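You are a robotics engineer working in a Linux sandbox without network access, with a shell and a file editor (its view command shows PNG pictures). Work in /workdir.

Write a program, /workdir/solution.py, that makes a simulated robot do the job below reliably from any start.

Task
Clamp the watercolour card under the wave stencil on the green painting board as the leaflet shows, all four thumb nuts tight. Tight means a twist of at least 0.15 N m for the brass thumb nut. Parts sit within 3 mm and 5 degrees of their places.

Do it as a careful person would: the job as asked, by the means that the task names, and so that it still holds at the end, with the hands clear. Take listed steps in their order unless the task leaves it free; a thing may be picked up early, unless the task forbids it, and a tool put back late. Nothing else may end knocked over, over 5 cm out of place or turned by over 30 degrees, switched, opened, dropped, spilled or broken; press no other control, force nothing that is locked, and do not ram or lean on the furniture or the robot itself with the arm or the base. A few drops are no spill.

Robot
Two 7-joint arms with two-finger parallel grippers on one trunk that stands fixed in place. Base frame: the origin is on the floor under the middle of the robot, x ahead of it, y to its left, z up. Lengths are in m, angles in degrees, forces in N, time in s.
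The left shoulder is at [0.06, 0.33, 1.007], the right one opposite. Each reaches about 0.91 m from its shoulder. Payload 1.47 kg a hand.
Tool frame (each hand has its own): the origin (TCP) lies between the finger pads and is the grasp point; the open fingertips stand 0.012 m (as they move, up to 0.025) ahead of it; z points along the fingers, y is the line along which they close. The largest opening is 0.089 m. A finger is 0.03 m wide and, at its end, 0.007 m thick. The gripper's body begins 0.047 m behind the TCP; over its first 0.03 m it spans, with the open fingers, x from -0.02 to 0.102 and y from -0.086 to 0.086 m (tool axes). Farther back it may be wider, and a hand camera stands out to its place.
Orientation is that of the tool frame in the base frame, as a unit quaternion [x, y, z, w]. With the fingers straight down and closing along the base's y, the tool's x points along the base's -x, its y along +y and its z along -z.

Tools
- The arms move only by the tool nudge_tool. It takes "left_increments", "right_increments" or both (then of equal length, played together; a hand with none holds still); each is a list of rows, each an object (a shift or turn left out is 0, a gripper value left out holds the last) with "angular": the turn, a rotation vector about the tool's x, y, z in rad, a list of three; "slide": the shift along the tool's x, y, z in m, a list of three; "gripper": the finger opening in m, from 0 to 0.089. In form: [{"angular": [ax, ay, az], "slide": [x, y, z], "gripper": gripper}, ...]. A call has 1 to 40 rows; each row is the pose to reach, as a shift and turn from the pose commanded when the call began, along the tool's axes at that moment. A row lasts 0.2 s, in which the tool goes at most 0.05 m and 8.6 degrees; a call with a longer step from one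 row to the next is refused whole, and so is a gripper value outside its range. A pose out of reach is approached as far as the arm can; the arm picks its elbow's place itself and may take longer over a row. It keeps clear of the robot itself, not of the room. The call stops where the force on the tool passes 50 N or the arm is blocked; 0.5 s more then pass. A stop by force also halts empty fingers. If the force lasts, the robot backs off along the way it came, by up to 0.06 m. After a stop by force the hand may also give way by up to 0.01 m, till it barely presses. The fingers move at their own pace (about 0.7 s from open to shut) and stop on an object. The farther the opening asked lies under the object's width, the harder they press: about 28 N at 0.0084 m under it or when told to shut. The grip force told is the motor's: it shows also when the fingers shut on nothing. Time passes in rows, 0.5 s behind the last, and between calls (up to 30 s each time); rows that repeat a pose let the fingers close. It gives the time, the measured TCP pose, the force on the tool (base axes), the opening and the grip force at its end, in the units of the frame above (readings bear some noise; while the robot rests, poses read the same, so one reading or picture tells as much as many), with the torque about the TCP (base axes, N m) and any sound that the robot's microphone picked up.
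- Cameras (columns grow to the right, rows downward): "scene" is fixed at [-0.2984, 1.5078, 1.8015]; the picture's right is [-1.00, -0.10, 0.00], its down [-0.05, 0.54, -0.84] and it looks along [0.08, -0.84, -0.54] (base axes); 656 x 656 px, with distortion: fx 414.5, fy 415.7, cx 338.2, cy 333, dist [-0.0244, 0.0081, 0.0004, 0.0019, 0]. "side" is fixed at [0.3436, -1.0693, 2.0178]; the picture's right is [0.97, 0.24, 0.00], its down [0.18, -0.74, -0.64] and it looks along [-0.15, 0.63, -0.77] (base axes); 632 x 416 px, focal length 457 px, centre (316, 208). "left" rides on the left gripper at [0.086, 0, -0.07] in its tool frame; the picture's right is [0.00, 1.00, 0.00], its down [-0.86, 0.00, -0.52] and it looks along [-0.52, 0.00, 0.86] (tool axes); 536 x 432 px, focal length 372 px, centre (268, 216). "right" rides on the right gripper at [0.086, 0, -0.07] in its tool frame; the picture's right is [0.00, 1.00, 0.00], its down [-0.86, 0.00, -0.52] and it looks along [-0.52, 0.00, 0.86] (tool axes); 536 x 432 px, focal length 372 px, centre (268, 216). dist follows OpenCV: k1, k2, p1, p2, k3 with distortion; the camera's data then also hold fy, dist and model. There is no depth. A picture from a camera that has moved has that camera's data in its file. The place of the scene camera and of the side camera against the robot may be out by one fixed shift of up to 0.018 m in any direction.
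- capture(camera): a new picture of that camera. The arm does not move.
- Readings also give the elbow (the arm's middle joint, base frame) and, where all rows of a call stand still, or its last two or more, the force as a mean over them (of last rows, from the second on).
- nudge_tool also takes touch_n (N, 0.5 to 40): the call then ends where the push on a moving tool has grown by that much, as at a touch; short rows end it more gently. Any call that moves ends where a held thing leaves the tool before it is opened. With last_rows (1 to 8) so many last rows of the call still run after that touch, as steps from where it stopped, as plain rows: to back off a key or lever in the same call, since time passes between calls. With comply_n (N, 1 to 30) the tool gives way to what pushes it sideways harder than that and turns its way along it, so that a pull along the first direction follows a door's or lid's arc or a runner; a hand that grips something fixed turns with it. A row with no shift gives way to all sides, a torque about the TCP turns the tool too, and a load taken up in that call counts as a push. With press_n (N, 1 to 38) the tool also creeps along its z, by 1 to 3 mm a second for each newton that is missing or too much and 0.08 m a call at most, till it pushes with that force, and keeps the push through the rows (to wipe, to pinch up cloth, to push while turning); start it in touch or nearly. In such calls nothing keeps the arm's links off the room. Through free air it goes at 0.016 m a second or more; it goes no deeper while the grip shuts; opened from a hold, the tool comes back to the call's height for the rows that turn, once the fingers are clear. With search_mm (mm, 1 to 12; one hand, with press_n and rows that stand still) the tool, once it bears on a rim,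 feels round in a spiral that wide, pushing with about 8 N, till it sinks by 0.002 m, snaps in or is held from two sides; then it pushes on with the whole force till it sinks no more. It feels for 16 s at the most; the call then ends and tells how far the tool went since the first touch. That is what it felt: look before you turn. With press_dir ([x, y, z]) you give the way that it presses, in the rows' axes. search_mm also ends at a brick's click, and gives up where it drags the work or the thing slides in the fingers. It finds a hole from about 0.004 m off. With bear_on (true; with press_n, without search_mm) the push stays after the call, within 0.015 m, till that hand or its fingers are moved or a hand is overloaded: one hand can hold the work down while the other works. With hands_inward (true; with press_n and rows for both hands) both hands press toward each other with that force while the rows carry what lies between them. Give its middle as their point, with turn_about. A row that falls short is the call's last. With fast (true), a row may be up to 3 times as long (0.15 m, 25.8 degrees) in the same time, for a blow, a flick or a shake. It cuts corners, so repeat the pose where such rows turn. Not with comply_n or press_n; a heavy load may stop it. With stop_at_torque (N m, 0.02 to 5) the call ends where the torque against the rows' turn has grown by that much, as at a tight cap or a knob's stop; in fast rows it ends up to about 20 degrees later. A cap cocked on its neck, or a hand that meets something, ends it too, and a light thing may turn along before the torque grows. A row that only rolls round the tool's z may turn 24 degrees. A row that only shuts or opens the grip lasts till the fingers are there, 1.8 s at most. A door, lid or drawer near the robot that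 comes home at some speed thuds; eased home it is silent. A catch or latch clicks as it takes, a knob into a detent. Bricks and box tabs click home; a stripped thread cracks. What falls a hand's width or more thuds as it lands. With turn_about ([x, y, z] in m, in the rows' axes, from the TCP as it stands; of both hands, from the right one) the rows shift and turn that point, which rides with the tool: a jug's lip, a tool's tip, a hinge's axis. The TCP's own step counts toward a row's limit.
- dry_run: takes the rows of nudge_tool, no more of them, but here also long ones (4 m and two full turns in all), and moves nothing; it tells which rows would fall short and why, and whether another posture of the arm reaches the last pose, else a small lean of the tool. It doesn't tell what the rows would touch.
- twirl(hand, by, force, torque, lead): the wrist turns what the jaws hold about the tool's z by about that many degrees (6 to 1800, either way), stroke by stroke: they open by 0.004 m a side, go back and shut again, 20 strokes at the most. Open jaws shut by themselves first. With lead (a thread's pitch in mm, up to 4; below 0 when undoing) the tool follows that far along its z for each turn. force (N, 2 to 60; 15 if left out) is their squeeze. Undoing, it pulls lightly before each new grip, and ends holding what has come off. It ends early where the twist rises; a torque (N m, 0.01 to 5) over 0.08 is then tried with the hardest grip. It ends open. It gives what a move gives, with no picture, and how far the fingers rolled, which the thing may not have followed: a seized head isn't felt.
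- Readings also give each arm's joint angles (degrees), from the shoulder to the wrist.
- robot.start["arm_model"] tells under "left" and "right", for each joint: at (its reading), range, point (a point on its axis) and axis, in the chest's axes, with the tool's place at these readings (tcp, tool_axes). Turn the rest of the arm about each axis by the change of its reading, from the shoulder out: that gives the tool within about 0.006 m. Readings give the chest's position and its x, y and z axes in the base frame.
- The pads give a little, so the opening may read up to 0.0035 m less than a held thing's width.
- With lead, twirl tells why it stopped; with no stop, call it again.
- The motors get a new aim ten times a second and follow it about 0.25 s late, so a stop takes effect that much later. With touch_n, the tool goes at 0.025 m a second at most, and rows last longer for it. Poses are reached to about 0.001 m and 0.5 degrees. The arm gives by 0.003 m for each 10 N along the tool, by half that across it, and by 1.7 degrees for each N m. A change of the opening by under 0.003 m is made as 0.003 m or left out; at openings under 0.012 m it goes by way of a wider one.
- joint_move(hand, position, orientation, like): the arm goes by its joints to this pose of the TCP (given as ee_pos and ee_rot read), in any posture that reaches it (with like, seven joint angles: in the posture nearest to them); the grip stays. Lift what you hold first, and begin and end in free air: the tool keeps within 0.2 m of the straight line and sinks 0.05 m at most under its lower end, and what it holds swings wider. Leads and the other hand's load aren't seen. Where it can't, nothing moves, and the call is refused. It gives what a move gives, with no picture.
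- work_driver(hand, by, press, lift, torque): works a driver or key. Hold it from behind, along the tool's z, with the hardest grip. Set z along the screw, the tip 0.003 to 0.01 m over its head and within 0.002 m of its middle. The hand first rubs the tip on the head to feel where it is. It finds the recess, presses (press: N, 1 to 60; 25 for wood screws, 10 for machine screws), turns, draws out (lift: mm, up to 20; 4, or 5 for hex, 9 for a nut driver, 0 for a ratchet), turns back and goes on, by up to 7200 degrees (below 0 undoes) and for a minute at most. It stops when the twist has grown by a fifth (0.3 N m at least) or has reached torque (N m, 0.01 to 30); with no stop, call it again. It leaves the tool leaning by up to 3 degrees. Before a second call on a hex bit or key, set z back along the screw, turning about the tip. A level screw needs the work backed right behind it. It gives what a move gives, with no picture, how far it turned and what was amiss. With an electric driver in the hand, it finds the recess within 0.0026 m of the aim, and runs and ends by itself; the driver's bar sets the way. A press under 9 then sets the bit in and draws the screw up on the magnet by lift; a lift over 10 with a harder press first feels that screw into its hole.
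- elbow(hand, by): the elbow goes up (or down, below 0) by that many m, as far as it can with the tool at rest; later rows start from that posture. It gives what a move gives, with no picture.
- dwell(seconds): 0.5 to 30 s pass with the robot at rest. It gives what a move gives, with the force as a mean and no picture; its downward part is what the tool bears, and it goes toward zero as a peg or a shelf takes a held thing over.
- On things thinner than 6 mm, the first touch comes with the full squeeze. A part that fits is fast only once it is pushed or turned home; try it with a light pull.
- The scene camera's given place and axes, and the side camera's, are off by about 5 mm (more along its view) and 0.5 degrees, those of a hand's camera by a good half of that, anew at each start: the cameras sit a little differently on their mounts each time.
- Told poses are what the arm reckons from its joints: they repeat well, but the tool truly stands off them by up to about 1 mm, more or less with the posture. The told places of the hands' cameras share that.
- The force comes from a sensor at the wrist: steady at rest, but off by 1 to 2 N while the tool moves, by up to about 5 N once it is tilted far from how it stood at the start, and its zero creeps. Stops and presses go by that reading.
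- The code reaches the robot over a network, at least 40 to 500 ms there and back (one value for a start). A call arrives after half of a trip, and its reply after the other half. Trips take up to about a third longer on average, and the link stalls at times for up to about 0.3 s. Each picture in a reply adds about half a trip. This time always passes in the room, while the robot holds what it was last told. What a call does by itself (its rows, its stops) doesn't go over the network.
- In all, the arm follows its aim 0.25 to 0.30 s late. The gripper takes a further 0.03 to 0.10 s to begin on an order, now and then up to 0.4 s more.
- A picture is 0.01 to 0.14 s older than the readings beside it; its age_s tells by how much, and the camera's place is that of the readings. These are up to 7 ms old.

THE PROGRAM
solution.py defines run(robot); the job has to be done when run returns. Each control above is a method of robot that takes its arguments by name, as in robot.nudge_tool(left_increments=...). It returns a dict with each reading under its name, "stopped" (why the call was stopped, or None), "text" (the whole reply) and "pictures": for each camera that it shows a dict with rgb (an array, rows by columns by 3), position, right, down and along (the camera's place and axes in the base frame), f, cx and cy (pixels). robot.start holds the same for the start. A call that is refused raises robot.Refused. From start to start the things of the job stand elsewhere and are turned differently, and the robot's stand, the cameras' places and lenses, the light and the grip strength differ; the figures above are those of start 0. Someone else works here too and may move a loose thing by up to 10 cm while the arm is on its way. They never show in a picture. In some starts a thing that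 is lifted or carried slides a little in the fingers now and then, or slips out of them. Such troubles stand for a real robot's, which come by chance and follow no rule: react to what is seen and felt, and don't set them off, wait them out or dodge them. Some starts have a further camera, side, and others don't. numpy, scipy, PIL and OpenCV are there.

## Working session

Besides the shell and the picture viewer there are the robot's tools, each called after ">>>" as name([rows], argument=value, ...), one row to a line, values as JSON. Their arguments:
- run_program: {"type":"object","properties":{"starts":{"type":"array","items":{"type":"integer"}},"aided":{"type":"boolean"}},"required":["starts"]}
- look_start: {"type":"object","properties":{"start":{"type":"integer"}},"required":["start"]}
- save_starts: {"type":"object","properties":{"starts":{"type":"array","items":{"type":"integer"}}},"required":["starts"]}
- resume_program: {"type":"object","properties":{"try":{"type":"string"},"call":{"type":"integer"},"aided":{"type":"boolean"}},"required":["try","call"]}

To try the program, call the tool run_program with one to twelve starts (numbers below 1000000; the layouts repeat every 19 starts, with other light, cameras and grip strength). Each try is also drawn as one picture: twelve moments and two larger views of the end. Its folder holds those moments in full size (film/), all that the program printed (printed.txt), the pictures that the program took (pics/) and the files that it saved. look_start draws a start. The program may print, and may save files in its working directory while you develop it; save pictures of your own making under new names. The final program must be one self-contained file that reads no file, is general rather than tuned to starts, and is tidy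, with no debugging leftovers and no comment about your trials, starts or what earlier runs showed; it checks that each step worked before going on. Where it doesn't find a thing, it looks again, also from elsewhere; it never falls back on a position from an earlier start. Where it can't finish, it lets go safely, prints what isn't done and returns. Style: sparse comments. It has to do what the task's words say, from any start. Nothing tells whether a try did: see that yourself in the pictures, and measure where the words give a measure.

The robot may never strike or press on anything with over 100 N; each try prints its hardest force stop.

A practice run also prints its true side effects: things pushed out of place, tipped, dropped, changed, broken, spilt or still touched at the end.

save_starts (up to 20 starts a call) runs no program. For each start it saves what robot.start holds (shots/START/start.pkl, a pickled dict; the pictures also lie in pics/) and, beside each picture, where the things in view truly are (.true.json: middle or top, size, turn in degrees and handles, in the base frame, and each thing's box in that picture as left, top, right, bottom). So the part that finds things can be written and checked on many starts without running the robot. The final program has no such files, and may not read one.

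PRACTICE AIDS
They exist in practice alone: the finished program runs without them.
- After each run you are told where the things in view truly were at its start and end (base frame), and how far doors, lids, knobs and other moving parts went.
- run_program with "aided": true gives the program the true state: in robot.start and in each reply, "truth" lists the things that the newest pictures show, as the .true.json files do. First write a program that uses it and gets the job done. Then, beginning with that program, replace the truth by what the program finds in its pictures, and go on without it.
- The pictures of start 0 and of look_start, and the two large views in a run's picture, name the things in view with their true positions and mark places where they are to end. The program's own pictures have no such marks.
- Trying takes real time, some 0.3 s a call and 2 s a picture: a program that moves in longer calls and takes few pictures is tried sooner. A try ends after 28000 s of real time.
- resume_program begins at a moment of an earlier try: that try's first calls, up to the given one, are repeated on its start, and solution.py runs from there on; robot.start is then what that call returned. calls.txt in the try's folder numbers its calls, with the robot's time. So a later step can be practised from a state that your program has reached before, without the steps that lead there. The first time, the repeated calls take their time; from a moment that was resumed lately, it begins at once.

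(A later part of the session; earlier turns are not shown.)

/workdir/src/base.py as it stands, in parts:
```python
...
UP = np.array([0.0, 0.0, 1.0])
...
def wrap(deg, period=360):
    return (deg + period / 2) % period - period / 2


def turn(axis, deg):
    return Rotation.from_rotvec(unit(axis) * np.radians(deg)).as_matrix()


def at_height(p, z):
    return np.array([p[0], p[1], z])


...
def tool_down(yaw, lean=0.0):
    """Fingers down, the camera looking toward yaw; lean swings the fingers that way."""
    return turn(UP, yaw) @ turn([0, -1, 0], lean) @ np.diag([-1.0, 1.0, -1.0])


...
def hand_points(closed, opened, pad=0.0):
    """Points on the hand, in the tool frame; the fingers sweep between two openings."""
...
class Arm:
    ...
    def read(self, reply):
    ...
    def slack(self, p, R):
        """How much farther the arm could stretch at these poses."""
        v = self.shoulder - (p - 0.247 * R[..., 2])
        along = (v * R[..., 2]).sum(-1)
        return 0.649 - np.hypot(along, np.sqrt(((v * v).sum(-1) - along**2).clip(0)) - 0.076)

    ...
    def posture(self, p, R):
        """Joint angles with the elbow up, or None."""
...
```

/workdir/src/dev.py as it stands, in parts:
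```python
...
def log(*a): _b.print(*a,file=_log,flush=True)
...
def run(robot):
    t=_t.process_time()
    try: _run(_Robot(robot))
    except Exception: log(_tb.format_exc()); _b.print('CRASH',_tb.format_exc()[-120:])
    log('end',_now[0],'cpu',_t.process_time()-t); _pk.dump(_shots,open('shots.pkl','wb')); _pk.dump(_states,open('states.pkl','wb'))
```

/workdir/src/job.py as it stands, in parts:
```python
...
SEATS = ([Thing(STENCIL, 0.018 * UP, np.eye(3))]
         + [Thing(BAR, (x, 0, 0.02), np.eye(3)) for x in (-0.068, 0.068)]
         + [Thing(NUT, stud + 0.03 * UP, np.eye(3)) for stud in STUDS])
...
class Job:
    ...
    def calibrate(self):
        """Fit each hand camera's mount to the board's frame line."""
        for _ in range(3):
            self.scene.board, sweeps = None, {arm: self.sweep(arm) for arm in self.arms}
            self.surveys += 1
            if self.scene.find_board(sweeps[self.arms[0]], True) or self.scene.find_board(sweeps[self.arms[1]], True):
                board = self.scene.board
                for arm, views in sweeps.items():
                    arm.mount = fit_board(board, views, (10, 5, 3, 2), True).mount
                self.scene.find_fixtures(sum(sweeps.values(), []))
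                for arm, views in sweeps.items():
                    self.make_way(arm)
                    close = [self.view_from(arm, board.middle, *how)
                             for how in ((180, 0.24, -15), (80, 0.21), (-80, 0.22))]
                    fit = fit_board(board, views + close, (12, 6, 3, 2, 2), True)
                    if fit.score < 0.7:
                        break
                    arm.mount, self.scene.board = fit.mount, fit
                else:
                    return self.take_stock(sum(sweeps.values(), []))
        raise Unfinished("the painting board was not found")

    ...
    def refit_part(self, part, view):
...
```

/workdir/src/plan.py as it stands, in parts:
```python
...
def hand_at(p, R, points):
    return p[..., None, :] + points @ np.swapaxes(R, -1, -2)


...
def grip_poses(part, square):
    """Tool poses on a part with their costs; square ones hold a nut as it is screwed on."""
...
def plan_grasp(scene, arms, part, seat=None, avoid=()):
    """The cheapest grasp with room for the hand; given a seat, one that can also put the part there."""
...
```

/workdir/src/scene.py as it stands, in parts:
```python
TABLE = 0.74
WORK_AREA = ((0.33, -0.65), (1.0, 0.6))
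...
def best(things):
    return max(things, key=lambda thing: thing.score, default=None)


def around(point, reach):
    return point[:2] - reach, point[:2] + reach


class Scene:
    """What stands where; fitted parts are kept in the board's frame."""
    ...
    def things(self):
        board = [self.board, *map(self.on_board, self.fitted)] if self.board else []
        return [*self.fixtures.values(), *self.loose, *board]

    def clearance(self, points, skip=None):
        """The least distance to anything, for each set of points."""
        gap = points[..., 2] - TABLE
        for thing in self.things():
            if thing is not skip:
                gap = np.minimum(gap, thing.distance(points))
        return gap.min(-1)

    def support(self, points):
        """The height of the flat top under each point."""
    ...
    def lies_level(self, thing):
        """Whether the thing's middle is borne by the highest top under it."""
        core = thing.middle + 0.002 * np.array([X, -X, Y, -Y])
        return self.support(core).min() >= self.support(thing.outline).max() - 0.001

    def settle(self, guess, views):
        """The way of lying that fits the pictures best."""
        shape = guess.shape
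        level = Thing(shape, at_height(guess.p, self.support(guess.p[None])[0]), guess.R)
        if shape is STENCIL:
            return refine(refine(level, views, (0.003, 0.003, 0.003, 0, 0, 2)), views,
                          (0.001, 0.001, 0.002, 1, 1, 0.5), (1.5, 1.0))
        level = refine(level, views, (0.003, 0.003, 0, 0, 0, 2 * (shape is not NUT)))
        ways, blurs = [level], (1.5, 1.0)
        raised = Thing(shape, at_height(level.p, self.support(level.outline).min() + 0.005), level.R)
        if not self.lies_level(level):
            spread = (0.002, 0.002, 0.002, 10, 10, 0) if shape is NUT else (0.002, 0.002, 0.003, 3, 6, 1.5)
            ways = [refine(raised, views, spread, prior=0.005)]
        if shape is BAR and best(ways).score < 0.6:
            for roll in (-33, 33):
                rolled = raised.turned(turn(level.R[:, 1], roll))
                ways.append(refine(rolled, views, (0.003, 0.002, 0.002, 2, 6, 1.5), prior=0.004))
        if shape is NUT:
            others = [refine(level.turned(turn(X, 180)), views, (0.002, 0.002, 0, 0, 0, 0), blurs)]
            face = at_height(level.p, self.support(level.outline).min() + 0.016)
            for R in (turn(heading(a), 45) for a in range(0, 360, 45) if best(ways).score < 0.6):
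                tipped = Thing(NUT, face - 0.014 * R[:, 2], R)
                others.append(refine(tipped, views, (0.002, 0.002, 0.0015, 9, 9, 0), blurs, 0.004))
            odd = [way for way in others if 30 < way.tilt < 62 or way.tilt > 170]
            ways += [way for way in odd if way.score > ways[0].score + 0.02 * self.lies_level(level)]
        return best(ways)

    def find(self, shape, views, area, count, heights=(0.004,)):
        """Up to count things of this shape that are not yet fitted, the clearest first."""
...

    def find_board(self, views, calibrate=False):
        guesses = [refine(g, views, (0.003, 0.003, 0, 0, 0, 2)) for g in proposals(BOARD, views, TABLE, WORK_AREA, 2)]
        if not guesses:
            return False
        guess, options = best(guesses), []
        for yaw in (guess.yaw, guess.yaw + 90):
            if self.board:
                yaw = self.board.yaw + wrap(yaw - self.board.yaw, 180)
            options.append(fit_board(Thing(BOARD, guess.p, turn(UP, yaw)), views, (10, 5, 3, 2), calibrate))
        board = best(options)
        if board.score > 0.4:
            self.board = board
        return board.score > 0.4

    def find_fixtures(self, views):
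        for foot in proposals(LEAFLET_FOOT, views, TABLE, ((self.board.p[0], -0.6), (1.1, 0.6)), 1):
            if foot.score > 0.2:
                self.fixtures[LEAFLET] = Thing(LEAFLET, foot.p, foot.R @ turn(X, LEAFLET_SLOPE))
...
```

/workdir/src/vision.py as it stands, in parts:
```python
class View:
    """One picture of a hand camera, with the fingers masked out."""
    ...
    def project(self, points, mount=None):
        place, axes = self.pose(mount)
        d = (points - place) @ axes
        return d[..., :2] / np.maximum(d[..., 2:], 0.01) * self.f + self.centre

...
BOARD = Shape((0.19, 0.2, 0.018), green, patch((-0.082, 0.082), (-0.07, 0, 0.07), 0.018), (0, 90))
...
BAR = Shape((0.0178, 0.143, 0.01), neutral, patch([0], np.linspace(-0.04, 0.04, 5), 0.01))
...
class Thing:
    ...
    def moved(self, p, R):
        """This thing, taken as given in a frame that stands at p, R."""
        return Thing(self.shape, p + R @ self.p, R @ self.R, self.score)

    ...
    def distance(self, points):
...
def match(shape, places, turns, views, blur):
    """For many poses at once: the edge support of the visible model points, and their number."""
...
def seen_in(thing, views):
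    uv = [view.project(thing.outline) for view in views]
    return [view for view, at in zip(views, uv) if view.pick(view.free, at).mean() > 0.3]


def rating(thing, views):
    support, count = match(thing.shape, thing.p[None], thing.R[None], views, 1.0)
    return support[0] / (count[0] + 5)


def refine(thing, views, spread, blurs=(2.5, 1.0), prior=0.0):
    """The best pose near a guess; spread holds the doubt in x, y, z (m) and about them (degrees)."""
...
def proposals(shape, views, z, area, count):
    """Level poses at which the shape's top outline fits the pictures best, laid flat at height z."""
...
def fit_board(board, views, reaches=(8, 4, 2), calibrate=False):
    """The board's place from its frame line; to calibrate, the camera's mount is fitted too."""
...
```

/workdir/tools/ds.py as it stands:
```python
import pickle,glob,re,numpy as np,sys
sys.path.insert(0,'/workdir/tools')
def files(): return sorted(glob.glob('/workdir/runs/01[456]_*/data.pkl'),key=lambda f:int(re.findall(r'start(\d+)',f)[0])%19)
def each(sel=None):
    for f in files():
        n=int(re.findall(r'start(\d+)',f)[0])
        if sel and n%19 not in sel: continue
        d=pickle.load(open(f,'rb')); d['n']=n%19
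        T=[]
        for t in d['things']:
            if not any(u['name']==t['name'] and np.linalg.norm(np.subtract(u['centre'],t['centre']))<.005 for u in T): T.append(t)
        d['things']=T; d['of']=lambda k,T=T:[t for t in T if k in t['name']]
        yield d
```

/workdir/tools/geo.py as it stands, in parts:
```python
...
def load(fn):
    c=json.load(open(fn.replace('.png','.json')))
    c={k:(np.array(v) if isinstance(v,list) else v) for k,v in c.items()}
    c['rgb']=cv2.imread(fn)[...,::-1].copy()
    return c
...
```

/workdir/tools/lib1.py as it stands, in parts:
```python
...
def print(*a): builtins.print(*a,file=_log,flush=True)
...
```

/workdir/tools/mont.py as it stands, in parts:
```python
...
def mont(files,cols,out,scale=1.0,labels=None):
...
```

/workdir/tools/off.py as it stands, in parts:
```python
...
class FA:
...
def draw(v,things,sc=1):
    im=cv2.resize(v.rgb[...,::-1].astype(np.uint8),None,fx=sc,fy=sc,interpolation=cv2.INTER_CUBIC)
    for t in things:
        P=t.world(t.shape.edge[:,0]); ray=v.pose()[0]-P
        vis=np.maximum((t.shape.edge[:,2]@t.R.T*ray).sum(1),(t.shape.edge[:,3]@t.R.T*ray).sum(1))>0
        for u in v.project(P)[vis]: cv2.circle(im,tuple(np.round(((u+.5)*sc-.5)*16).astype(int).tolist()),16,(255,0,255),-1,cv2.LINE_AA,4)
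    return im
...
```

```bash
cd /workdir && cat > tools/sh.py <<'E'
import sys,pickle; sys.path.insert(0,'/workdir/tools')
from off import *
def shots(run):
    arms={h:FA(h) for h in('left','right')}; out={}
    S=pickle.load(open(f'/workdir/runs/{run}/shots.pkl','rb'))
    for s in S:
        a=arms[s['hand']]; a.mount=s['mount']; a.grey=s['grey'] if s['grey'] is not None else a.grey
    for s in S:
        v=View(arms[s['hand']],s['pic'],s['p'],s['R'],s['width']); v.held=s['held'] and Thing(globals()[s['held'][0]],*s['held'][1:]); v.call=s['call']; out[s['call']]=v
    return out
def T(shape,p,yaw=0): return Thing(shape,np.array(p)/1e3,turn(UP,yaw))
def r(x): return f"<{(x.p*1e3).round(1)} y{x.yaw:.1f} t{x.tilt:.1f} s{x.score:.2f}>" if x else 'None'
def crop(v,things,p,half=70,sc=3):
    u=v.project(np.array(p)).round().astype(int); im=draw(v,things,sc); im=cv2.copyMakeBorder(im,*[half*sc]*4,cv2.BORDER_CONSTANT)
    u=np.clip(u,0,[535,431])*sc; return im[u[1]:u[1]+2*half*sc,u[0]:u[0]+2*half*sc]
E
python3 - <<'E'
import sys; sys.path.insert(0,'tools')
from sh import *
V=shots('020_start59'); v=V[140]; b=T(BOARD,[545.7,-26.4,740],128.0); goal=SEATS[3].moved(b.p,b.R)
fit=refine(goal,[v],(0.001,0.001,0.001,0,0,0.5),prior=0.003); print(r(goal),r(fit),rating(goal,[v]))
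mont([draw(v,[]),crop(v,[fit],goal.p)],2,'view/a.png')
E
tools/lg 020_start57 850 860;  tools/lg 020_start57 930 1030 | grep -v "^ <"
```

```text
<[628.5 -48.  770. ] y128.0 t0.0 s0.00> <[628.  -47.7 769.5] y128.0 t0.0 s0.40> 0.3254268507888386
856#199 = refit_board <BOARD [647.7 31.4 740. ] y89.2 t0.0 s0.71>
856#199 = check_seated <NUT [700.4 98.9 770.7] y89.2 t0.0 s0.63>
856#199 > fit_part (<NUT [68. 52. 30.] y0.0 t0.0 s0.00>)
856#199 ! fit_part Lost line 1369
856#199 > survey ()
937#230 = rows [touch_n] right [ 497.1 -260.2 773.2] R(y167 t14) F[-0.9 1.3 -1.3] w42.8 J3 -4 J7 40 
939#231 = note_hold True <NUT [ 3.6 -0. 28.8] y90.0 t150.4 s0.41> w26.0
940#233 = refit_held <NUT [ 3.7 0.1 28.7] y90.0 t148.1 s0.47> pitch -31.9
940#233 = line_up None right [ 496.4 -259.6 823.6] R(y167 t14) F[-0.8 1.6 -2. ] w26.0 J3 -0 J7 34 
940#233 > set_down (right <NUT [68. 52. 30.] y0.0 t0.0 s0.00>)
950#236 = rows [touch_n] right [ 551.3 -296. 777.9] R(y169 t22) F[-1.5 1.3 0.6] w26.0 J3 1 J7 10 
952#238 > pick_up (<NUT [ 542.8 -294.3 748. ] y78.9 t0.0 s0.50> <NUT [68. 52. 30.] y0.0 t0.0 s0.00>)
956#241 = refit_part <NUT [ 543.9 -294.6 748. ] y0.0 t0.0 s0.69> 0.69
963#243 = rows [touch_n] right [ 544.1 -294.6 775.9] R(y170 t0) F[-0.7 1.5 -0.5] w42.8 J3 -0 J7 14 
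964#244 = note_hold True <NUT [-0.2 -0. 28.1] y90.0 t180.0 s0.69> w26.0
966#246 = refit_held <NUT [ 1. -0.4 27.9] y90.0 t178.3 s0.59> pitch -1.7
971#248 = refit_held <NUT [ 1.3 -1.1 27.4] y90.0 t177.4 s0.55> pitch -2.6
971#248 ! refit_board Lost line 1056
971#248 ! line_up Lost line 1056
971#248 ! fit_part Lost line 1056
971#248 > survey ()
975#250 = refit_held <NUT [ 0.8 -0.3 28. ] y90.0 t178.5 s0.57> pitch 1.5
977#252 = refit_held <NUT [ 0.1 0.5 28. ] y90.0 t178.3 s0.56> pitch 1.7
980#254 = refit_held <NUT [ 1. -0. 27.7] y90.0 t178.6 s0.56> pitch -1.4
983#256 = refit_held <NUT [ 0.5 -0.1 28. ] y90.0 t178.8 s0.60> pitch 1.2
986#258 = refit_held <NUT [ 1.5 -0.4 27.5] y90.0 t177.4 s0.59> pitch -2.6
1000#268 = take_stock <LEAFLET [828.4 92. 740. ] y-97.5 t63.0 s0.00>
1000#268 > fit_part (<NUT [68. 52. 30.] y0.0 t0.0 s0.00>)
REFUSED joint_move it found no way there; nothing moved
1015#270 ! swing Refused it found no way there; nothing moved line 53
1022#273 = refit_held <NUT [ 1.9 -0.4 27.3] y90.0 t177.6 s0.58> pitch -2.4
1022#273 ! refit_board Lost line 1056
1022#273 ! line_up Lost line 1056
1022#273 ! fit_part Lost line 1056
1022#273 > survey ()
1026#275 = refit_held <NUT [ 0.3 0.2 27.9] y90.0 t178.3 s0.57> pitch 1.7
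1028#277 = refit_held <NUT [ 0.4 -0.2 27.7] y90.0 t177.2 s0.58> pitch -2.8
1030#279 = refit_held <NUT [ 1. -0.6 27.1] y90.0 t177.3 s0.57> pitch -2.7
```

View /workdir/view/a.png

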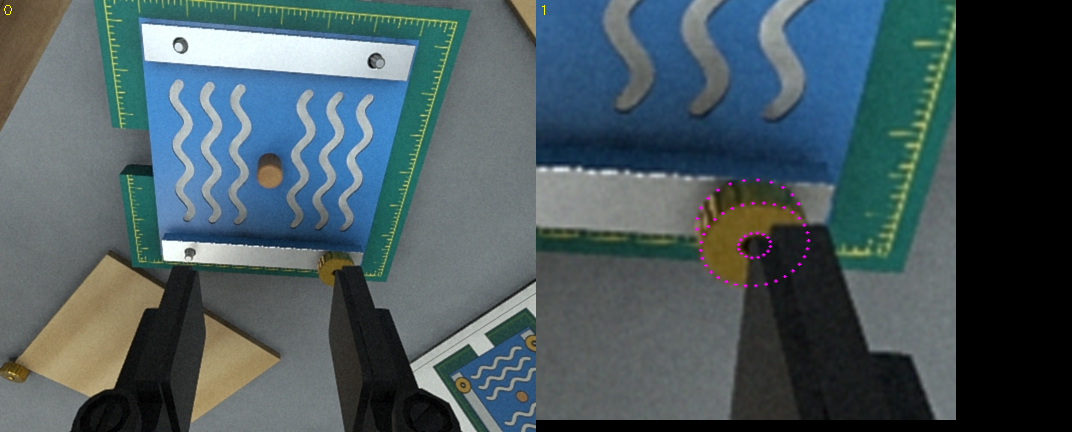

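```bash
cd /workdir && python3 - <<'E'
import sys; sys.path.insert(0,'tools')
from sh import *
V=shots('020_start57'); b=T(BOARD,[647.7,31.4,740],89.2)
ims=[]
for c in (248,273):
    f=fit_board(b,[V[c]],(12,6,3,2)); print(r(f)); ims.append(draw(V[c],[f]))
mont(ims,2,'view/a.png')
E
tools/lg 020_start57 1030 1130 | grep -v "^ <\|refit_held" | head -30; echo; tools/lg 020_start60 180 280 | grep -v "refit_held\|REFUSED"
```

```text
<[648.8  31.1 740. ] y89.1 t0.0 s0.56>
<[648.5  31.2 740. ] y89.0 t0.0 s0.55>
1048#293 = take_stock <LEAFLET [828.2 92. 740. ] y-97.5 t63.0 s0.00>
1048#293 > fit_part (<NUT [68. 52. 30.] y0.0 t0.0 s0.00>)
REFUSED joint_move it found no way there; nothing moved
1062#295 ! swing Refused it found no way there; nothing moved line 53
1069#298 ! refit_board Lost line 1056
1069#298 ! line_up Lost line 1056
1069#298 ! fit_part Lost line 1056
1069#298 > survey ()
1097#318 = take_stock <LEAFLET [828.3 92. 740. ] y-97.5 t63.0 s0.00>
1097#318 > fit_part (<NUT [68. 52. 30.] y0.0 t0.0 s0.00>)
REFUSED joint_move it found no way there; nothing moved
1113#320 ! swing Refused it found no way there; nothing moved line 53
1120#323 = refit_board <BOARD [648.6 31. 740. ] y89.1 t0.0 s0.61>
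1122#325 = line_up ([599.7 100.6 796.5] R(y14 t0)) right [600.3 101.4 808.5] R(y14 t0) F[-0.5 1.3 -0.6] w26.0 J3 22 J7 -146 
1122#325 > start_thread (right <NUT [68. 52. 30.] y0.0 t0.0 s0.00> [599.7 100.6 796.5] R(y14 t0) 0)
1125#326 = rows [touch_n] right [600.3 101.2 805.6] R(y14 t0) F[-0.5 1.3 0. ] w26.0 J3 22 J7 -146 r7 TOUCH

181#74 = rows [touch_n] left [675. 95.2 788.1] R(y140 t0) F[0. 0.3 0.5] w16.0 J3 0 J7 -20 r26 TOUCH
187#78 = refit_board <BOARD [674.3 95.1 740. ] y169.9 t0.0 s0.75>
187#78 = check_seated <STENCIL [674.6 94.9 758.4] y169.8 t0.0 s0.67>
187#78 = plan_drag [-35. 10. 0.]
191#81 = refit_part <STENCIL [675. 94.5 758.4] y169.8 t0.7 s0.69> 0.69
198#83 = rows [touch_n] left [675.2 94.1 788.6] R(y-100 t1) F[-0.3 0.3 0.3] w34.0 J3 -0 J7 100 
200#84 = note_hold True <STENCIL [ 0.5 -0. 30.3] y-89.8 t179.7 s0.69> w16.0
202#85 = rows [touch_n] left [642.6 103.6 790.7] R(y-100 t0) F[ 5. -0.5 0.6] w16.0 J3 -1 J7 100 
207#89 = refit_board <BOARD [643.8 102.5 740. ] y170.6 t0.0 s0.81>
207#89 > fit_part (<BAR [-68. 0. 20.] y0.0 t0.0 s0.00>)
207#89 > pick_up (<BAR [ 678.6 -125.1 748. ] y77.9 t0.0 s0.69> <BAR [-68. 0. 20.] y0.0 t0.0 s0.00>)
216#92 = refit_part <BAR [ 678.7 -125.7 748. ] y78.0 t0.0 s0.73> 0.73
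227#94 = rows [touch_n] left [ 644.7 -118.3 778. ] R(y-12 t10) F[0. 0.5 0. ] w35.6 J3 2 J7 -150 
229#95 = note_hold True <BAR [-29. -0. 35.6] y90.0 t170.0 s0.73> w18.0
232#99 ! swing Refused it found no way there; nothing moved line 53
232#100 ! swing Refused it found no way there; nothing moved line 53
232#100 ! line_up Refused it found no way there; nothing moved line 53
232#100 ! fit_part Refused it found no way there; nothing moved line 53
232#100 > survey ()
232#101 ! swing Refused it found no way there; nothing moved line 53
232#102 ! swing Refused it found no way there; nothing moved line 53
232#102 ! survey Refused it found no way there; nothing moved line 53
232#102 > survey ()
232#103 ! swing Refused it found no way there; nothing moved line 53
270#125 = take_stock <LEAFLET [855.5 -28. 740. ] y-87.5 t63.0 s0.00>
 <REST [650.7 324.1 740. ] y-90.0 t0.0 s0.55>
 <PLATE [ 665. -189.5 740. ] y78.0 t0.0 s0.71>
 <BAR [ 668. -175.8 748. ] y78.0 t0.0 s0.71>
 <NUT [729.6 -56.6 740. ] y0.0 t0.0 s0.71>
 <NUT [ 533.9 -267.5 740. ] y0.0 t0.0 s0.68>
 <NUT [ 712.1 -271.6 748. ] y0.0 t0.0 s0.67>
 <NUT [ 565.8 -166.7 741.6] y0.4 t16.2 s0.61>
 <BOARD [643.5 102.5 740. ] y170.5 t0.0 s0.81>
 <STENCIL [643.5 102.5 758. ] y170.5 t0.0 s0.00>
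270#125 > fit_part (<BAR [-68. 0. 20.] y0.0 t0.0 s0.00>)
270#125 = line_up None left [ 599.8 78.4 1060.1] R(y180 t31) F[-0.2 1.3 -1.7] w18.0 J3 6 J7 42 
270#125 > set_down (left <BAR [-68. 0. 20.] y0.0 t0.0 s0.00>)
270#125 ! set_down Unfinished there is no room to lay a part down line 1145
270#125 ! fit_part Unfinished there is no room to lay a part down line 1145
270#125 > finish ()
```

View /workdir/view/a.png

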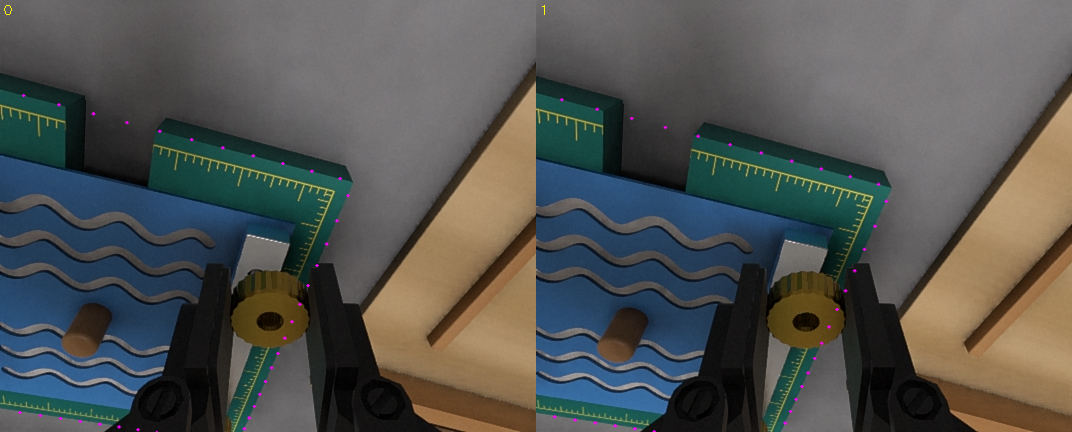

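```bash
cd /workdir && tools/lg 020_start57 856 1100 | grep "<BOARD\|take_stock" ; tools/lg 020_start57 856 900 | grep "^ <NUT"; tools/lg 020_start57 60 100 | grep "^ <NUT"; tools/lg 020_start60 225 270 | grep "refit_held"; tools/lg 020_start64 165 520 | grep -v "refit_held\|touch_n\|<REST\|<PLATE\|<STENCIL \[6.*s0.00"
```

```text
856#199 = refit_board <BOARD [647.7 31.4 740. ] y89.2 t0.0 s0.71>
886#221 = take_stock <LEAFLET [828.7 96. 740. ] y-97.5 t63.0 s0.00>
 <BOARD [630.7 31.9 740. ] y89.1 t0.0 s0.40>
1000#268 = take_stock <LEAFLET [828.4 92. 740. ] y-97.5 t63.0 s0.00>
 <BOARD [630.4 31.7 740. ] y89.2 t0.0 s0.43>
1048#293 = take_stock <LEAFLET [828.2 92. 740. ] y-97.5 t63.0 s0.00>
 <BOARD [630.2 31.6 740. ] y89.2 t0.0 s0.44>
1097#318 = take_stock <LEAFLET [828.3 92. 740. ] y-97.5 t63.0 s0.00>
 <BOARD [648.3 31.7 740. ] y89.1 t0.0 s0.84>
 <NUT [ 506.8 -262.2 744. ] y-0.7 t41.1 s0.35>
 <NUT [681.6 -36.9 770. ] y89.1 t0.0 s0.00>
 <NUT [577.6 -35.2 770. ] y89.1 t0.0 s0.00>
 <NUT [683.8 99.1 770. ] y89.1 t0.0 s0.00>
 <NUT [ 595. -322.5 748. ] y0.0 t0.0 s0.65>
 <NUT [ 649.8 -331.4 748. ] y0.0 t0.0 s0.62>
 <NUT [ 704.1 -264.3 744. ] y-13.4 t39.0 s0.46>
231#97 = refit_held <BAR [-29.3 -0.9 36.2] y89.8 t169.8 s0.52> pitch -10.2
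263#119 = refit_held <BAR [-42.2 -0.2 31.8] y93.2 t172.5 s0.38> pitch 7.5
266#121 = refit_held <BAR [-42. 0.1 31.3] y93.0 t174.2 s0.31> pitch 5.8
268#123 = refit_held <BAR [-43. 0. 32.] y93.0 t174.2 s0.32> pitch 5.8
270#125 = refit_held <BAR [-38.1 0.4 7.2] y89.5 t159.4 s0.34> pitch 20.6
167#74 = refit_board <BOARD [684.4 -22.9 740. ] y151.9 t0.0 s0.73>
167#74 = see_card <CARD [-0.2 -0.4 15.2] y0.2 t0.2 s0.84>
167#74 > fit_part (<STENCIL [ 0. 0. 18.] y0.0 t0.0 s0.00>)
171#77 ! refit_part Lost line 1071
171#77 ! pick_up Lost line 1071
171#77 ! fit_part Lost line 1071
171#77 > survey ()
201#99 = take_stock <LEAFLET [ 902.6 -130. 740. ] y-87.5 t63.0 s0.00>
 <STENCIL [649.8 225.8 755.2] y90.0 t0.1 s0.81>
 <BAR [ 582.7 -366.9 740. ] y0.4 t0.0 s0.78>
 <BAR [ 757.3 -327.3 748. ] y2.0 t0.0 s0.72>
 <NUT [ 586.8 -255.1 740. ] y0.0 t0.0 s0.71>
 <NUT [ 709.3 -292.9 748. ] y0.0 t0.0 s0.67>
 <NUT [ 806.1 -208. 740.7] y-0.1 t12.7 s0.53>
 <NUT [ 657.6 -373.4 747. ] y0.3 t47.9 s0.40>
 <BOARD [684.6 -23.4 740. ] y152.1 t0.0 s0.84>
201#99 > fit_part (<STENCIL [ 0. 0. 18.] y0.0 t0.0 s0.00>)
235#102 = refit_part <STENCIL [649.9 226.3 755.7] y89.9 t0.1 s0.81> 0.81
246#105 = note_hold True <STENCIL [-1.8 -0. 32. ] y-75.3 t170.0 s0.81> w16.0
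253#111 = line_up ([684.8 -22.3 788.7] R(y77 t10)) left [685.1 -22.4 811.6] R(y77 t10) F[-0.1 -0.2 -0.7] w16.0 J3 1 J7 -80 
253#111 > lower_over_studs (left <STENCIL [ 0. 0. 18.] y0.0 t0.0 s0.00> [684.8 -22.3 788.7] R(y77 t10) 0)
266#116 = refit_board <BOARD [684.9 -22. 740. ] y151.9 t0.0 s0.80>
266#116 = check_seated <STENCIL [685.7 -23. 758.3] y151.8 t0.0 s0.67>
266#116 = plan_drag [-75. -30. 0.]
275#120 = refit_part <STENCIL [685.2 -24.8 758.2] y151.9 t0.3 s0.65> 0.65
283#123 = note_hold True <STENCIL [ 0.4 -0. 30.2] y-150.0 t179.7 s0.65> w16.0
293#128 = refit_board <BOARD [616.1 -53.1 740. ] y152.0 t0.0 s0.81>
293#128 > fit_part (<BAR [-68. 0. 20.] y0.0 t0.0 s0.00>)
293#128 > pick_up (<BAR [ 582.7 -366.9 740. ] y0.4 t0.0 s0.78> <BAR [-68. 0. 20.] y0.0 t0.0 s0.00>)
297#131 = refit_part <BAR [ 582.5 -367. 740. ] y0.4 t0.0 s0.83> 0.83
306#134 = note_hold True <BAR [ 0.6 -0. 26.7] y90.0 t179.8 s0.83> w17.9
310#138 = refit_board <BOARD [615.7 -53.7 740. ] y152.0 t0.0 s0.55>
313#140 = line_up ([675.1 -86.2 786.8] R(y-118 t0)) right [674.8 -86.2 807.8] R(y-118 t0) F[-0.1 0.3 -0.8] w17.9 J3 1 J7 -40 
313#140 > lower_over_studs (right <BAR [-68. 0. 20.] y0.0 t0.0 s0.00> [675.1 -86.2 786.8] R(y-118 t0) 0)
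324#145 = refit_board <BOARD [615.9 -53.4 740. ] y151.9 t0.0 s0.78>
324#145 = check_seated <BAR [675.3 -86. 760.4] y152.2 t0.0 s0.60>
324#145 > fit_part (<BAR [68. 0. 20.] y0.0 t0.0 s0.00>)
324#145 > pick_up (<BAR [ 757.3 -327.3 748. ] y2.0 t0.0 s0.72> <BAR [68. 0. 20.] y0.0 t0.0 s0.00>)
328#148 = refit_part <BAR [ 756.9 -327.6 747.6] y1.8 t3.0 s0.75> 0.81
328#148 > pick_up (<BAR [ 756.9 -327.6 747.6] y1.8 t3.0 s0.75>)
328#148 ! fit_part Lost line 1369
328#148 > survey ()
352#169 = take_stock <LEAFLET [ 903.8 -138. 740. ] y-87.5 t63.0 s0.00>
 <BAR [ 757.1 -327.2 748. ] y2.0 t0.0 s0.67>
 <NUT [ 586.7 -254.8 740. ] y0.0 t0.0 s0.67>
 <NUT [ 709.1 -292.9 748. ] y0.0 t0.0 s0.63>
 <NUT [ 806.2 -207.7 740.2] y-0.0 t12.0 s0.54>
 <NUT [ 657.9 -373.5 744.9] y-1.1 t47.4 s0.44>
 <BOARD [615.8 -52.5 740. ] y152.0 t0.0 s0.86>
 <BAR [675.8 -84.4 760. ] y152.0 t0.0 s0.00>
352#169 > fit_part (<BAR [68. 0. 20.] y0.0 t0.0 s0.00>)
352#169 > pick_up (<BAR [ 757.1 -327.2 748. ] y2.0 t0.0 s0.67> <BAR [68. 0. 20.] y0.0 t0.0 s0.00>)
388#173 = refit_part <BAR [ 756.8 -327.4 747. ] y1.9 t3.0 s0.72> 0.77
388#173 > pick_up (<BAR [ 756.8 -327.4 747. ] y1.9 t3.0 s0.72>)
388#173 ! fit_part Lost line 1369
388#173 > survey ()
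415#194 = take_stock <LEAFLET [ 901.7 -116. 740. ] y-87.5 t63.0 s0.00>
 <BAR [ 757.3 -327.3 748. ] y2.0 t0.0 s0.70>
 <NUT [ 709.4 -293. 748. ] y0.0 t0.0 s0.66>
 <NUT [ 586.9 -255. 740. ] y0.0 t0.0 s0.65>
 <NUT [ 806.1 -207.9 740.2] y-0.0 t13.0 s0.57>
 <NUT [ 657.7 -373.9 745.1] y-0.1 t47.2 s0.44>
 <BOARD [615.7 -52.7 740. ] y152.1 t0.0 s0.84>
 <BAR [675.8 -84.5 760. ] y152.1 t0.0 s0.00>
415#194 > fit_part (<BAR [68. 0. 20.] y0.0 t0.0 s0.00>)
415#194 > pick_up (<BAR [ 757.3 -327.3 748. ] y2.0 t0.0 s0.70> <BAR [68. 0. 20.] y0.0 t0.0 s0.00>)
452#198 = refit_part <BAR [ 756.5 -327.4 747.5] y1.9 t4.9 s0.73> 0.77
452#198 > pick_up (<BAR [ 756.5 -327.4 747.5] y1.9 t4.9 s0.73>)
452#198 ! fit_part Lost line 1369
452#198 > survey ()
478#219 = take_stock <LEAFLET [ 902.2 -120. 740. ] y-87.5 t63.0 s0.00>
 <BAR [ 757.3 -327.3 748. ] y1.9 t0.0 s0.72>
 <NUT [ 586.9 -254.9 740. ] y0.0 t0.0 s0.71>
 <NUT [ 709.4 -292.7 748. ] y0.0 t0.0 s0.67>
 <NUT [ 806.1 -207.6 740.7] y-0.1 t12.6 s0.52>
 <NUT [ 657.3 -373.3 746.9] y1.5 t48.6 s0.40>
 <BOARD [616.2 -52.5 740. ] y152.0 t0.0 s0.85>
 <BAR [676.2 -84.4 760. ] y152.0 t0.0 s0.00>
478#219 > fit_part (<BAR [68. 0. 20.] y0.0 t0.0 s0.00>)
478#219 > pick_up (<BAR [ 757.3 -327.3 748. ] y1.9 t0.0 s0.72> <BAR [68. 0. 20.] y0.0 t0.0 s0.00>)
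516#223 = refit_part <BAR [ 757.4 -327.4 748. ] y1.9 t0.0 s0.81> 0.81
```

```bash
cd /workdir && cat >> tools/sh.py <<'E'
class FR: pass
def state(run,call):
    S=pickle.load(open(f'/workdir/runs/{run}/states.pkl','rb')); S=S[max(k for k in S if k<=call)]
    n=int(run.split('start')[1])%19; rb=FR(); rb.start=dict(pickle.load(open(f'/workdir/shots/{n}/start.pkl','rb')),**S['model']); j=Job(rb); sc=j.scene
    U=lambda t:t and Thing(globals()[t[0]],*t[1:])
    sc.board=U(S['board']); sc.fixtures={t.shape:t for t in map(U,S['fix'])}; sc.loose=list(map(U,S['loose'])); sc.fitted=[SEATS[i] for i in S['fitted']]
    for a,(m,g,h) in zip(j.arms,S['arms']): a.mount,a.grey,a.held=m,g,U(h)
    return j
E
python3 - <<'E'
import sys; sys.path.insert(0,'tools')
from sh import *
V=shots('020_start64'); j=state('020_start64',148); sc=j.scene
part=[t for t in sc.loose if t.shape is BAR][0]; part.views=[v for c,v in V.items() if 77<c<100]; part.views=seen_in(part,part.views)
print(r(part)); 
for g in proposals(BAR,part.views+[V[148]],.748,around(part.middle,.11),5): print(' ',r(g), r(sc.settle(g,part.views+[V[148]])))
j.refit_part(part,V[148]); print(r(part),part.R)
print(plan_grasp(sc,j.arms,part))
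P,R,c=grip_poses(part,False); print(len(P)); h=hand_points(.018,.026,.0005); g=sc.clearance(hand_at(P,R,h),part); print(g.max(), (j.arms[0].slack(P,R)>.007).sum())
V=shots('020_start60'); ims=[]
for c in (97,119,121,125):
    v=V[c]; ims.append(draw(v,[v.held.moved(v.p,v.R)]))
mont(ims,2,'view/a.png')
E
```

```text
<[ 756.9 -327.6  747.6] y1.8 t3.0 s0.75>
  <[ 757.2 -327.5  748. ] y2.5 t0.0 s0.73> <[ 757.4 -327.4  748. ] y1.9 t0.0 s0.75>
  <[ 759.2 -351.5  748. ] y2.5 t0.0 s0.30> <[ 757.7 -350.3  747.5] y1.8 t3.2 s0.39>
  <[ 757.2 -303.5  748. ] y2.5 t0.0 s0.30> <[ 757.9 -304.7  747.5] y2.0 t7.5 s0.39>
  <[ 759.2 -369.5  748. ] y2.5 t0.0 s0.24> <[ 757.  -327.6  747.6] y1.8 t2.9 s0.75>
  <[ 755.2 -287.5  748. ] y2.5 t0.0 s0.19> <[ 757.9 -304.7  747.5] y2.0 t7.4 s0.39>
<[ 757.4 -327.5  748. ] y1.9 t0.0 s0.81> [[ 0.9995 -0.0327  0.    ]
 [ 0.0327  0.9995  0.    ]
 [ 0.      0.      1.    ]]
Grasp(arm=<off.Arm object at 0x7f938b0dbe00>, p=array([ 0.7574, -0.3275,  0.7753]), R=array([[-0.0327,  0.9995,  0.    ],
       [ 0.9995,  0.0327,  0.    ],
       [ 0.    ,  0.    , -1.    ]]), opening=0.036, cost=np.float64(2.5842229384583213))
392
0.015088268590218057 368
```

View /workdir/view/a.png

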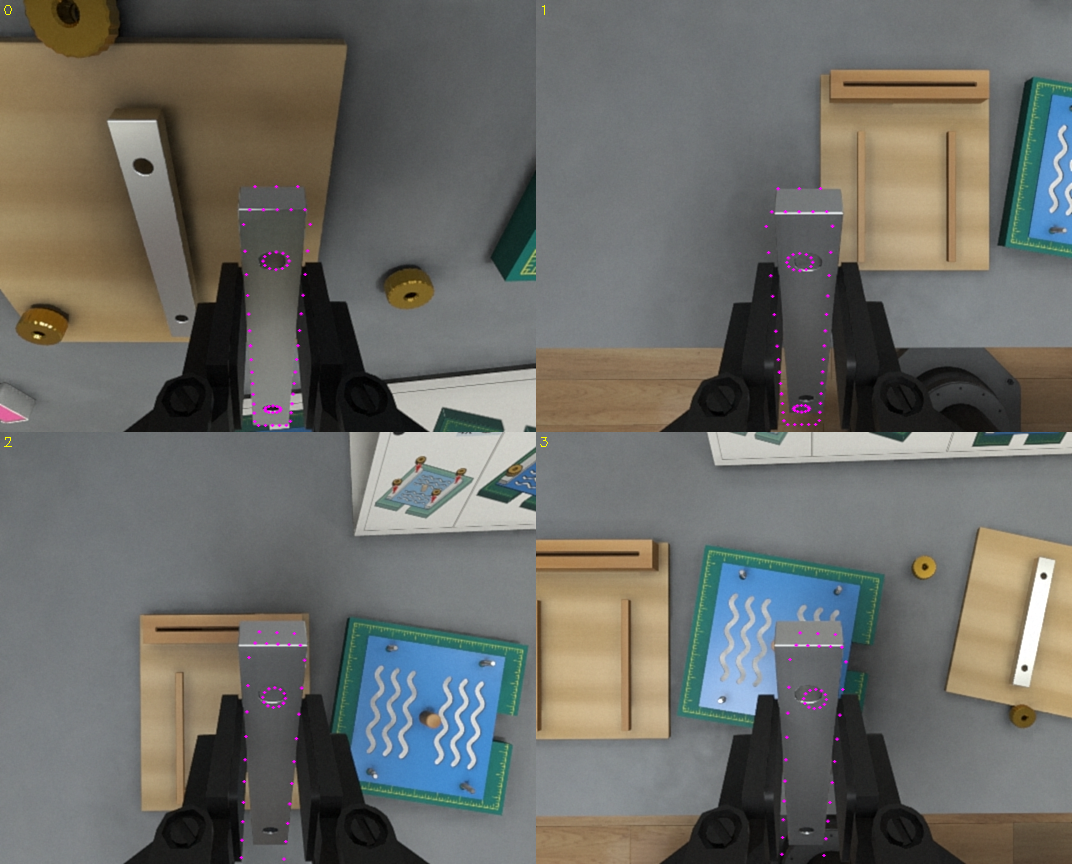

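```bash
cd /workdir && python3 - <<'E'
import sys; sys.path.insert(0,'tools')
from sh import *
j=state('020_start64',148); sc=j.scene
part=[t for t in sc.loose if t.shape is BAR][0]; print(r(part),part.R, part.R.dtype)
P,R,c=grip_poses(part,False); print(len(P)); h=hand_points(.018,.026,.0005); g=sc.clearance(hand_at(P,R,h),part); print(g.max(), (j.arms[0].slack(P,R)>.007).sum())
print(plan_grasp(sc,j.arms,part))
for t in sc.things(): print(r(t), t.distance(hand_at(P[0],R[0],h)).min())
E
grep -n "328#148" runs/020_start64/log.txt | cut -c1-200
```

```text
<[ 756.9 -327.6  747.6] y1.8 t3.0 s0.75> [[ 0.9982 -0.0323  0.0511]
 [ 0.0318  0.9994  0.0093]
 [-0.0514 -0.0077  0.9986]] float64
392
0.014077887454612914 242
None
<[ 902.6 -130.   740. ] y-87.5 t63.0 s0.00> 0.09952739328025277
<[667.6 225.9 740. ] y-90.0 t0.0 s0.48> 0.34207036425381987
<[ 705.7 -281.   740. ] y92.0 t0.0 s0.74> 0.0002745783206983352
<[ 756.9 -327.6  747.6] y1.8 t3.0 s0.75> 9.999999999993868e-05
<[ 586.8 -255.1  740. ] y0.0 t0.0 s0.71> 0.10574689523600476
<[ 709.3 -292.9  748. ] y0.0 t0.0 s0.67> 0.01312531609808479
<[ 806.1 -208.   740.7] y-0.1 t12.7 s0.53> 0.06920150569654483
<[ 657.6 -373.4  747. ] y0.3 t47.9 s0.40> 0.07693857577127948
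<[615.9 -53.4 740. ] y151.9 t0.0 s0.78> 0.09677934397917574
<[615.9 -53.4 758. ] y151.9 t0.0 s0.00> 0.11456532809022522
<[676.  -85.4 760. ] y151.9 t0.0 s0.00> 0.11227959124537437
99:328#148   = refit_part <BAR [ 756.9 -327.6  747.6] y1.8 t3.0 s0.75> 0.81
100:328#148  > pick_up (<BAR [ 756.9 -327.6  747.6] y1.8 t3.0 s0.75>)
101:328#148  ! fit_part Lost  line 1369
102:328#148 > survey ()
```

```bash
cd /workdir && python3 - <<'E'
import sys; sys.path.insert(0,'tools')
from sh import *
j=state('020_start64',148); sc=j.scene; a=j.arms[0]
part=[t for t in sc.loose if t.shape is BAR][0]
P,R,c=grip_poses(part,False); h=hand_points(.018,.026,.0005); g=sc.clearance(hand_at(P,R,h),part)
for i in np.argsort(c)[:6]: print(c[i],g[i],a.slack(P[i],R[i]),a.slack(P[i]-.06*R[i][:,2],R[i]),a.posture(P[i],R[i]),a.posture(P[i]-.06*R[i][:,2],R[i]))
# slack against solvability
for z in (.775,.835):
  for x in np.arange(.75,.80,.005):
    p=np.array([x,-.3275,z]); Q=tool_down(90); print(z,round(x,3),round(a.slack(p,Q),4),a.posture(p,Q))
E
```

```text
0.03942140998854454 8.734301517588673e-05 0.013753841190957017 0.006171524415563345 [ 0.3886 65.4166  0.     46.5234 -0.5483 70.9996 88.7419] [ 0.4411 64.387   0.     38.5799 -0.5243 79.9734 88.7075]
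0.03942140998854454 8.734301517588673e-05 0.013753841190957017 0.006171524415563345 [  0.3926  65.3984   0.      46.5569  -0.548   70.9844 -91.2542] [  0.4451  64.3694   0.      38.6117  -0.5241  79.959  -91.2884]
0.7394214099885446 -2.751751262729772e-05 0.01397476531491848 0.006389841795657825 [ 1.5998 65.3202  0.     46.7169 -0.4828 70.9126 89.9309] [ 1.646  64.2412  0.     38.8614 -0.4617 79.8477 89.901 ]
0.7394214099885446 -2.751751262729772e-05 0.01397476531491848 0.006389841795657825 [  1.6039  65.3141   0.      46.7278  -0.4826  70.9078 -90.0652] [  1.65    64.2279   0.      38.8853  -0.4615  79.8371 -90.095 ]
0.7394214099885446 0.00020220354297907119 0.01321691598931507 0.005640927121794093 [-0.8211 65.6633  0.     46.0551 -0.6129 71.21   87.5526] [-0.7622 64.7645  0.     37.8774 -0.5862 80.287  87.5133]
0.7394214099885446 0.00020220354297907119 0.01321691598931507 0.005640927121794093 [ -0.8171  65.6925   0.      46.0006  -0.6126  71.2359 -92.4438] [ -0.7583  64.7406   0.      37.9209  -0.586   80.2673 -92.4826]
0.775 0.75 0.0349 [ 0.2136 57.9657  0.     60.6875 -0.0048 61.3526 90.2157]
0.775 0.755 0.0299 [ 0.2121 59.53    0.     57.8408 -0.0049 62.635  90.2142]
0.775 0.76 0.0249 [ 0.2107 61.224   0.     54.7519 -0.005  64.0298 90.2127]
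0.775 0.765 0.0199 [ 0.2092 63.0884  0.     51.3457 -0.0052 65.5715 90.2112]
0.775 0.77 0.0149 [ 0.2079 65.1889  0.     47.5003 -0.0053 67.316  90.2097]
0.775 0.775 0.0099 [ 0.2065 67.7333  0.     42.8317 -0.0055 69.4408 90.2083]
0.775 0.78 0.0049 [ 0.2053 70.9912  0.     36.8411 -0.0057 72.173  90.2068]
0.775 0.785 -0.0001 None
0.775 0.79 -0.0051 None
0.775 0.795 -0.0101 None
0.775 0.8 -0.0151 None
0.835 0.75 0.0305 [ 0.2136 53.7452  0.     58.2219 -0.0049 68.0387 90.2157]
0.835 0.755 0.0256 [ 0.2121 55.4537  0.     55.189  -0.0051 69.3631 90.2142]
0.835 0.76 0.0206 [ 0.2107 57.3238  0.     51.8535 -0.0052 70.8284 90.2127]
0.835 0.765 0.0157 [ 0.2093 59.4166  0.     48.1025 -0.0053 72.4864 90.2112]
0.835 0.77 0.0107 [ 0.208  61.9018  0.     43.6222 -0.0055 74.4819 90.2097]
0.835 0.775 0.0057 [ 0.2066 65.0182  0.     37.9709 -0.0057 77.0164 90.2082]
0.835 0.78 0.0008 None
0.835 0.785 -0.0042 None
0.835 0.79 -0.0092 None
0.835 0.795 -0.0141 None
0.835 0.8 -0.0191 None
```

```bash
cd /workdir && cp -r src /tmp/src_v1 && cat > tools/ed.py <<'E'
import re
def sub(f,a,b):
    f=f'/workdir/src/{f}.py'; s=open(f).read(); assert s.count(a)==1,(f,a,s.count(a)); open(f,'w').write(s.replace(a,b))
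def put(f,name,text,after=None):
    """replace (or insert after `after`) a def"""
    f=f'/workdir/src/{f}.py'; s=open(f).read(); text=text.strip('\n')+'\n'
    m=re.search(r'^( *)def %s\(.*?\n(?=\n*(?:\1\S|\S)|\n*\Z)'%(after or name),s,re.S|re.M) if 0 else None
    L=s.split('\n'); i=[k for k,l in enumerate(L) if re.match(r' *def %s\('%(after or name),l)]; assert len(i)==1,(name,i); i=i[0]
    ind=len(L[i])-len(L[i].lstrip()); j=i+1
    while j<len(L) and (not L[j].strip() or len(L[j])-len(L[j].lstrip())>ind): j+=1
    while not L[j-1].strip(): j-=1
    new=text.rstrip('\n').split('\n') if text.strip() else []
    gap=['']*(1 if ind else 2)
    L=L[:j]+gap+new+L[j:] if after else (L[:i]+new+L[j:] if new else L[:i-len(gap)]+L[j:])
    open(f,'w').write('\n'.join(L))
E
python3 - <<'E'
import sys; sys.path.insert(0,'tools')
from ed import *
put('scene','find_board','''
    def find_board(self, views, calibrate=False):
        guesses = [refine(g, views, (0.003, 0.003, 0, 0, 0, 2)) for g in proposals(BOARD, views, TABLE, WORK_AREA, 4)]
        guesses.sort(key=lambda guess: -guess.score)
        fits = []
        for guess, quarter in product(([self.board] if self.board else []) + guesses, (0, 90)):
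            yaw = guess.yaw + quarter
            if self.board:
                yaw = self.board.yaw + wrap(yaw - self.board.yaw, 180)
            fits.append(fit_board(Thing(BOARD, guess.p, turn(UP, yaw)), views, (10, 5, 3, 2), calibrate))
            if fits[-1].score > 0.7:
                break
        found = bool(fits) and best(fits).score > 0.55
        if found:
            self.board = best(fits)
        return found
''')
sub('scene','''        return best(ways)

    def find(''','''        way = best(ways)
        if shape is BAR and 0.01 < way.tilt < 8 and self.lies_level(way):
            flat = Thing(BAR, at_height(way.p, self.support(way.p[None])[0]), turn(UP, way.yaw))
            flat = refine(flat, views, (0.001, 0.001, 0, 0, 0, 0.5), blurs)
            way = flat if flat.score > way.score - 0.04 else way
        return way

    def find(''')
E
python3 - <<'E'
import sys; sys.path.insert(0,'tools')
from sh import *
import re
for run in ('020_start57','020_start59','020_start60','020_start64'):
    V=shots(run); L=open(f'runs/{run}/log.txt').read()
    S=[int(x) for x in re.findall(r'#(\d+) *> survey',L)]; E=[int(x) for x in re.findall(r'#(\d+) *= take_stock',L)][1:]
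    for e in E:
        s=max(x for x in S if x<e); W=[v for c,v in V.items() if s<c<=e]; t=time.time()
        out=[]
        for sub_ in (W,[v for v in W if v.arm.hand=='right'],[v for v in W if v.arm.hand=='left']):
            sc=Scene(); ok=sc.find_board(sub_); out.append(r(sc.board))
        print(run[-2:],e,*out,'%.1f'%(time.time()-t))
E
```

```text
57 221 <[648.2  31.6 740. ] y89.1 t0.0 s0.81> <[648.7  31.8 740. ] y89.0 t0.0 s0.86> <[647.7  31.3 740. ] y89.1 t0.0 s0.87> 8.7
57 268 <[648.3  31.4 740. ] y89.2 t0.0 s0.83> <[648.8  32.  740. ] y89.0 t0.0 s0.88> <[648.   31.1 740. ] y89.2 t0.0 s0.89> 7.9
57 293 <[648.   31.4 740. ] y89.2 t0.0 s0.80> <[648.7  31.8 740. ] y89.0 t0.0 s0.85> <[647.7  31.1 740. ] y89.1 t0.0 s0.87> 7.1
57 318 <[648.3  31.7 740. ] y89.1 t0.0 s0.82> <[648.7  31.9 740. ] y89.0 t0.0 s0.86> <[647.9  31.2 740. ] y89.2 t0.0 s0.87> 8.1
59 161 <[545.6 -26.2 740. ] y128.0 t0.0 s0.73> <[545.6 -26.3 740. ] y128.0 t0.0 s0.91> <[546.5 -24.6 740. ] y128.0 t0.0 s0.87> 6.1
59 242 <[546.6 -24.8 740. ] y128.2 t0.0 s0.63> <[545.5 -26.3 740. ] y128.0 t0.0 s0.92> <[546.3 -24.3 740. ] y128.0 t0.0 s0.89> 10.3
59 317 <[546.8 -25.  740. ] y128.1 t0.0 s0.72> <[545.8 -26.  740. ] y128.0 t0.0 s0.87> <[546.6 -24.6 740. ] y128.1 t0.0 s0.85> 6.7
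59 390 <[546.  -25.8 740. ] y128.1 t0.0 s0.62> <[545.9 -26.  740. ] y128.0 t0.0 s0.79> <[546.8 -24.3 740. ] y128.1 t0.0 s0.87> 8.8
60 125 <[643.5 102.5 740. ] y170.5 t0.0 s0.80> <[643.6 103.4 740. ] y170.5 t0.0 s0.88> <[643.5 102.2 740. ] y170.5 t0.0 s0.88> 7.9
64 99 <[684.6 -23.4 740. ] y152.1 t0.0 s0.84> <[684.7 -23.6 740. ] y152.1 t0.0 s0.92> <[683.9 -22.9 740. ] y151.9 t0.0 s0.83> 7.1
64 169 <[615.8 -52.5 740. ] y152.0 t0.0 s0.86> <[615.9 -52.8 740. ] y152.0 t0.0 s0.92> <[615.3 -51.8 740. ] y151.9 t0.0 s0.89> 6.4
64 194 <[615.7 -52.7 740. ] y152.1 t0.0 s0.84> <[615.9 -52.9 740. ] y152.0 t0.0 s0.92> <[615.4 -51.8 740. ] y151.9 t0.0 s0.88> 6.4
64 219 <[616.2 -52.5 740. ] y152.0 t0.0 s0.85> <[616.2 -52.6 740. ] y152.0 t0.0 s0.92> <[615.4 -52.  740. ] y151.9 t0.0 s0.84> 7.6
```

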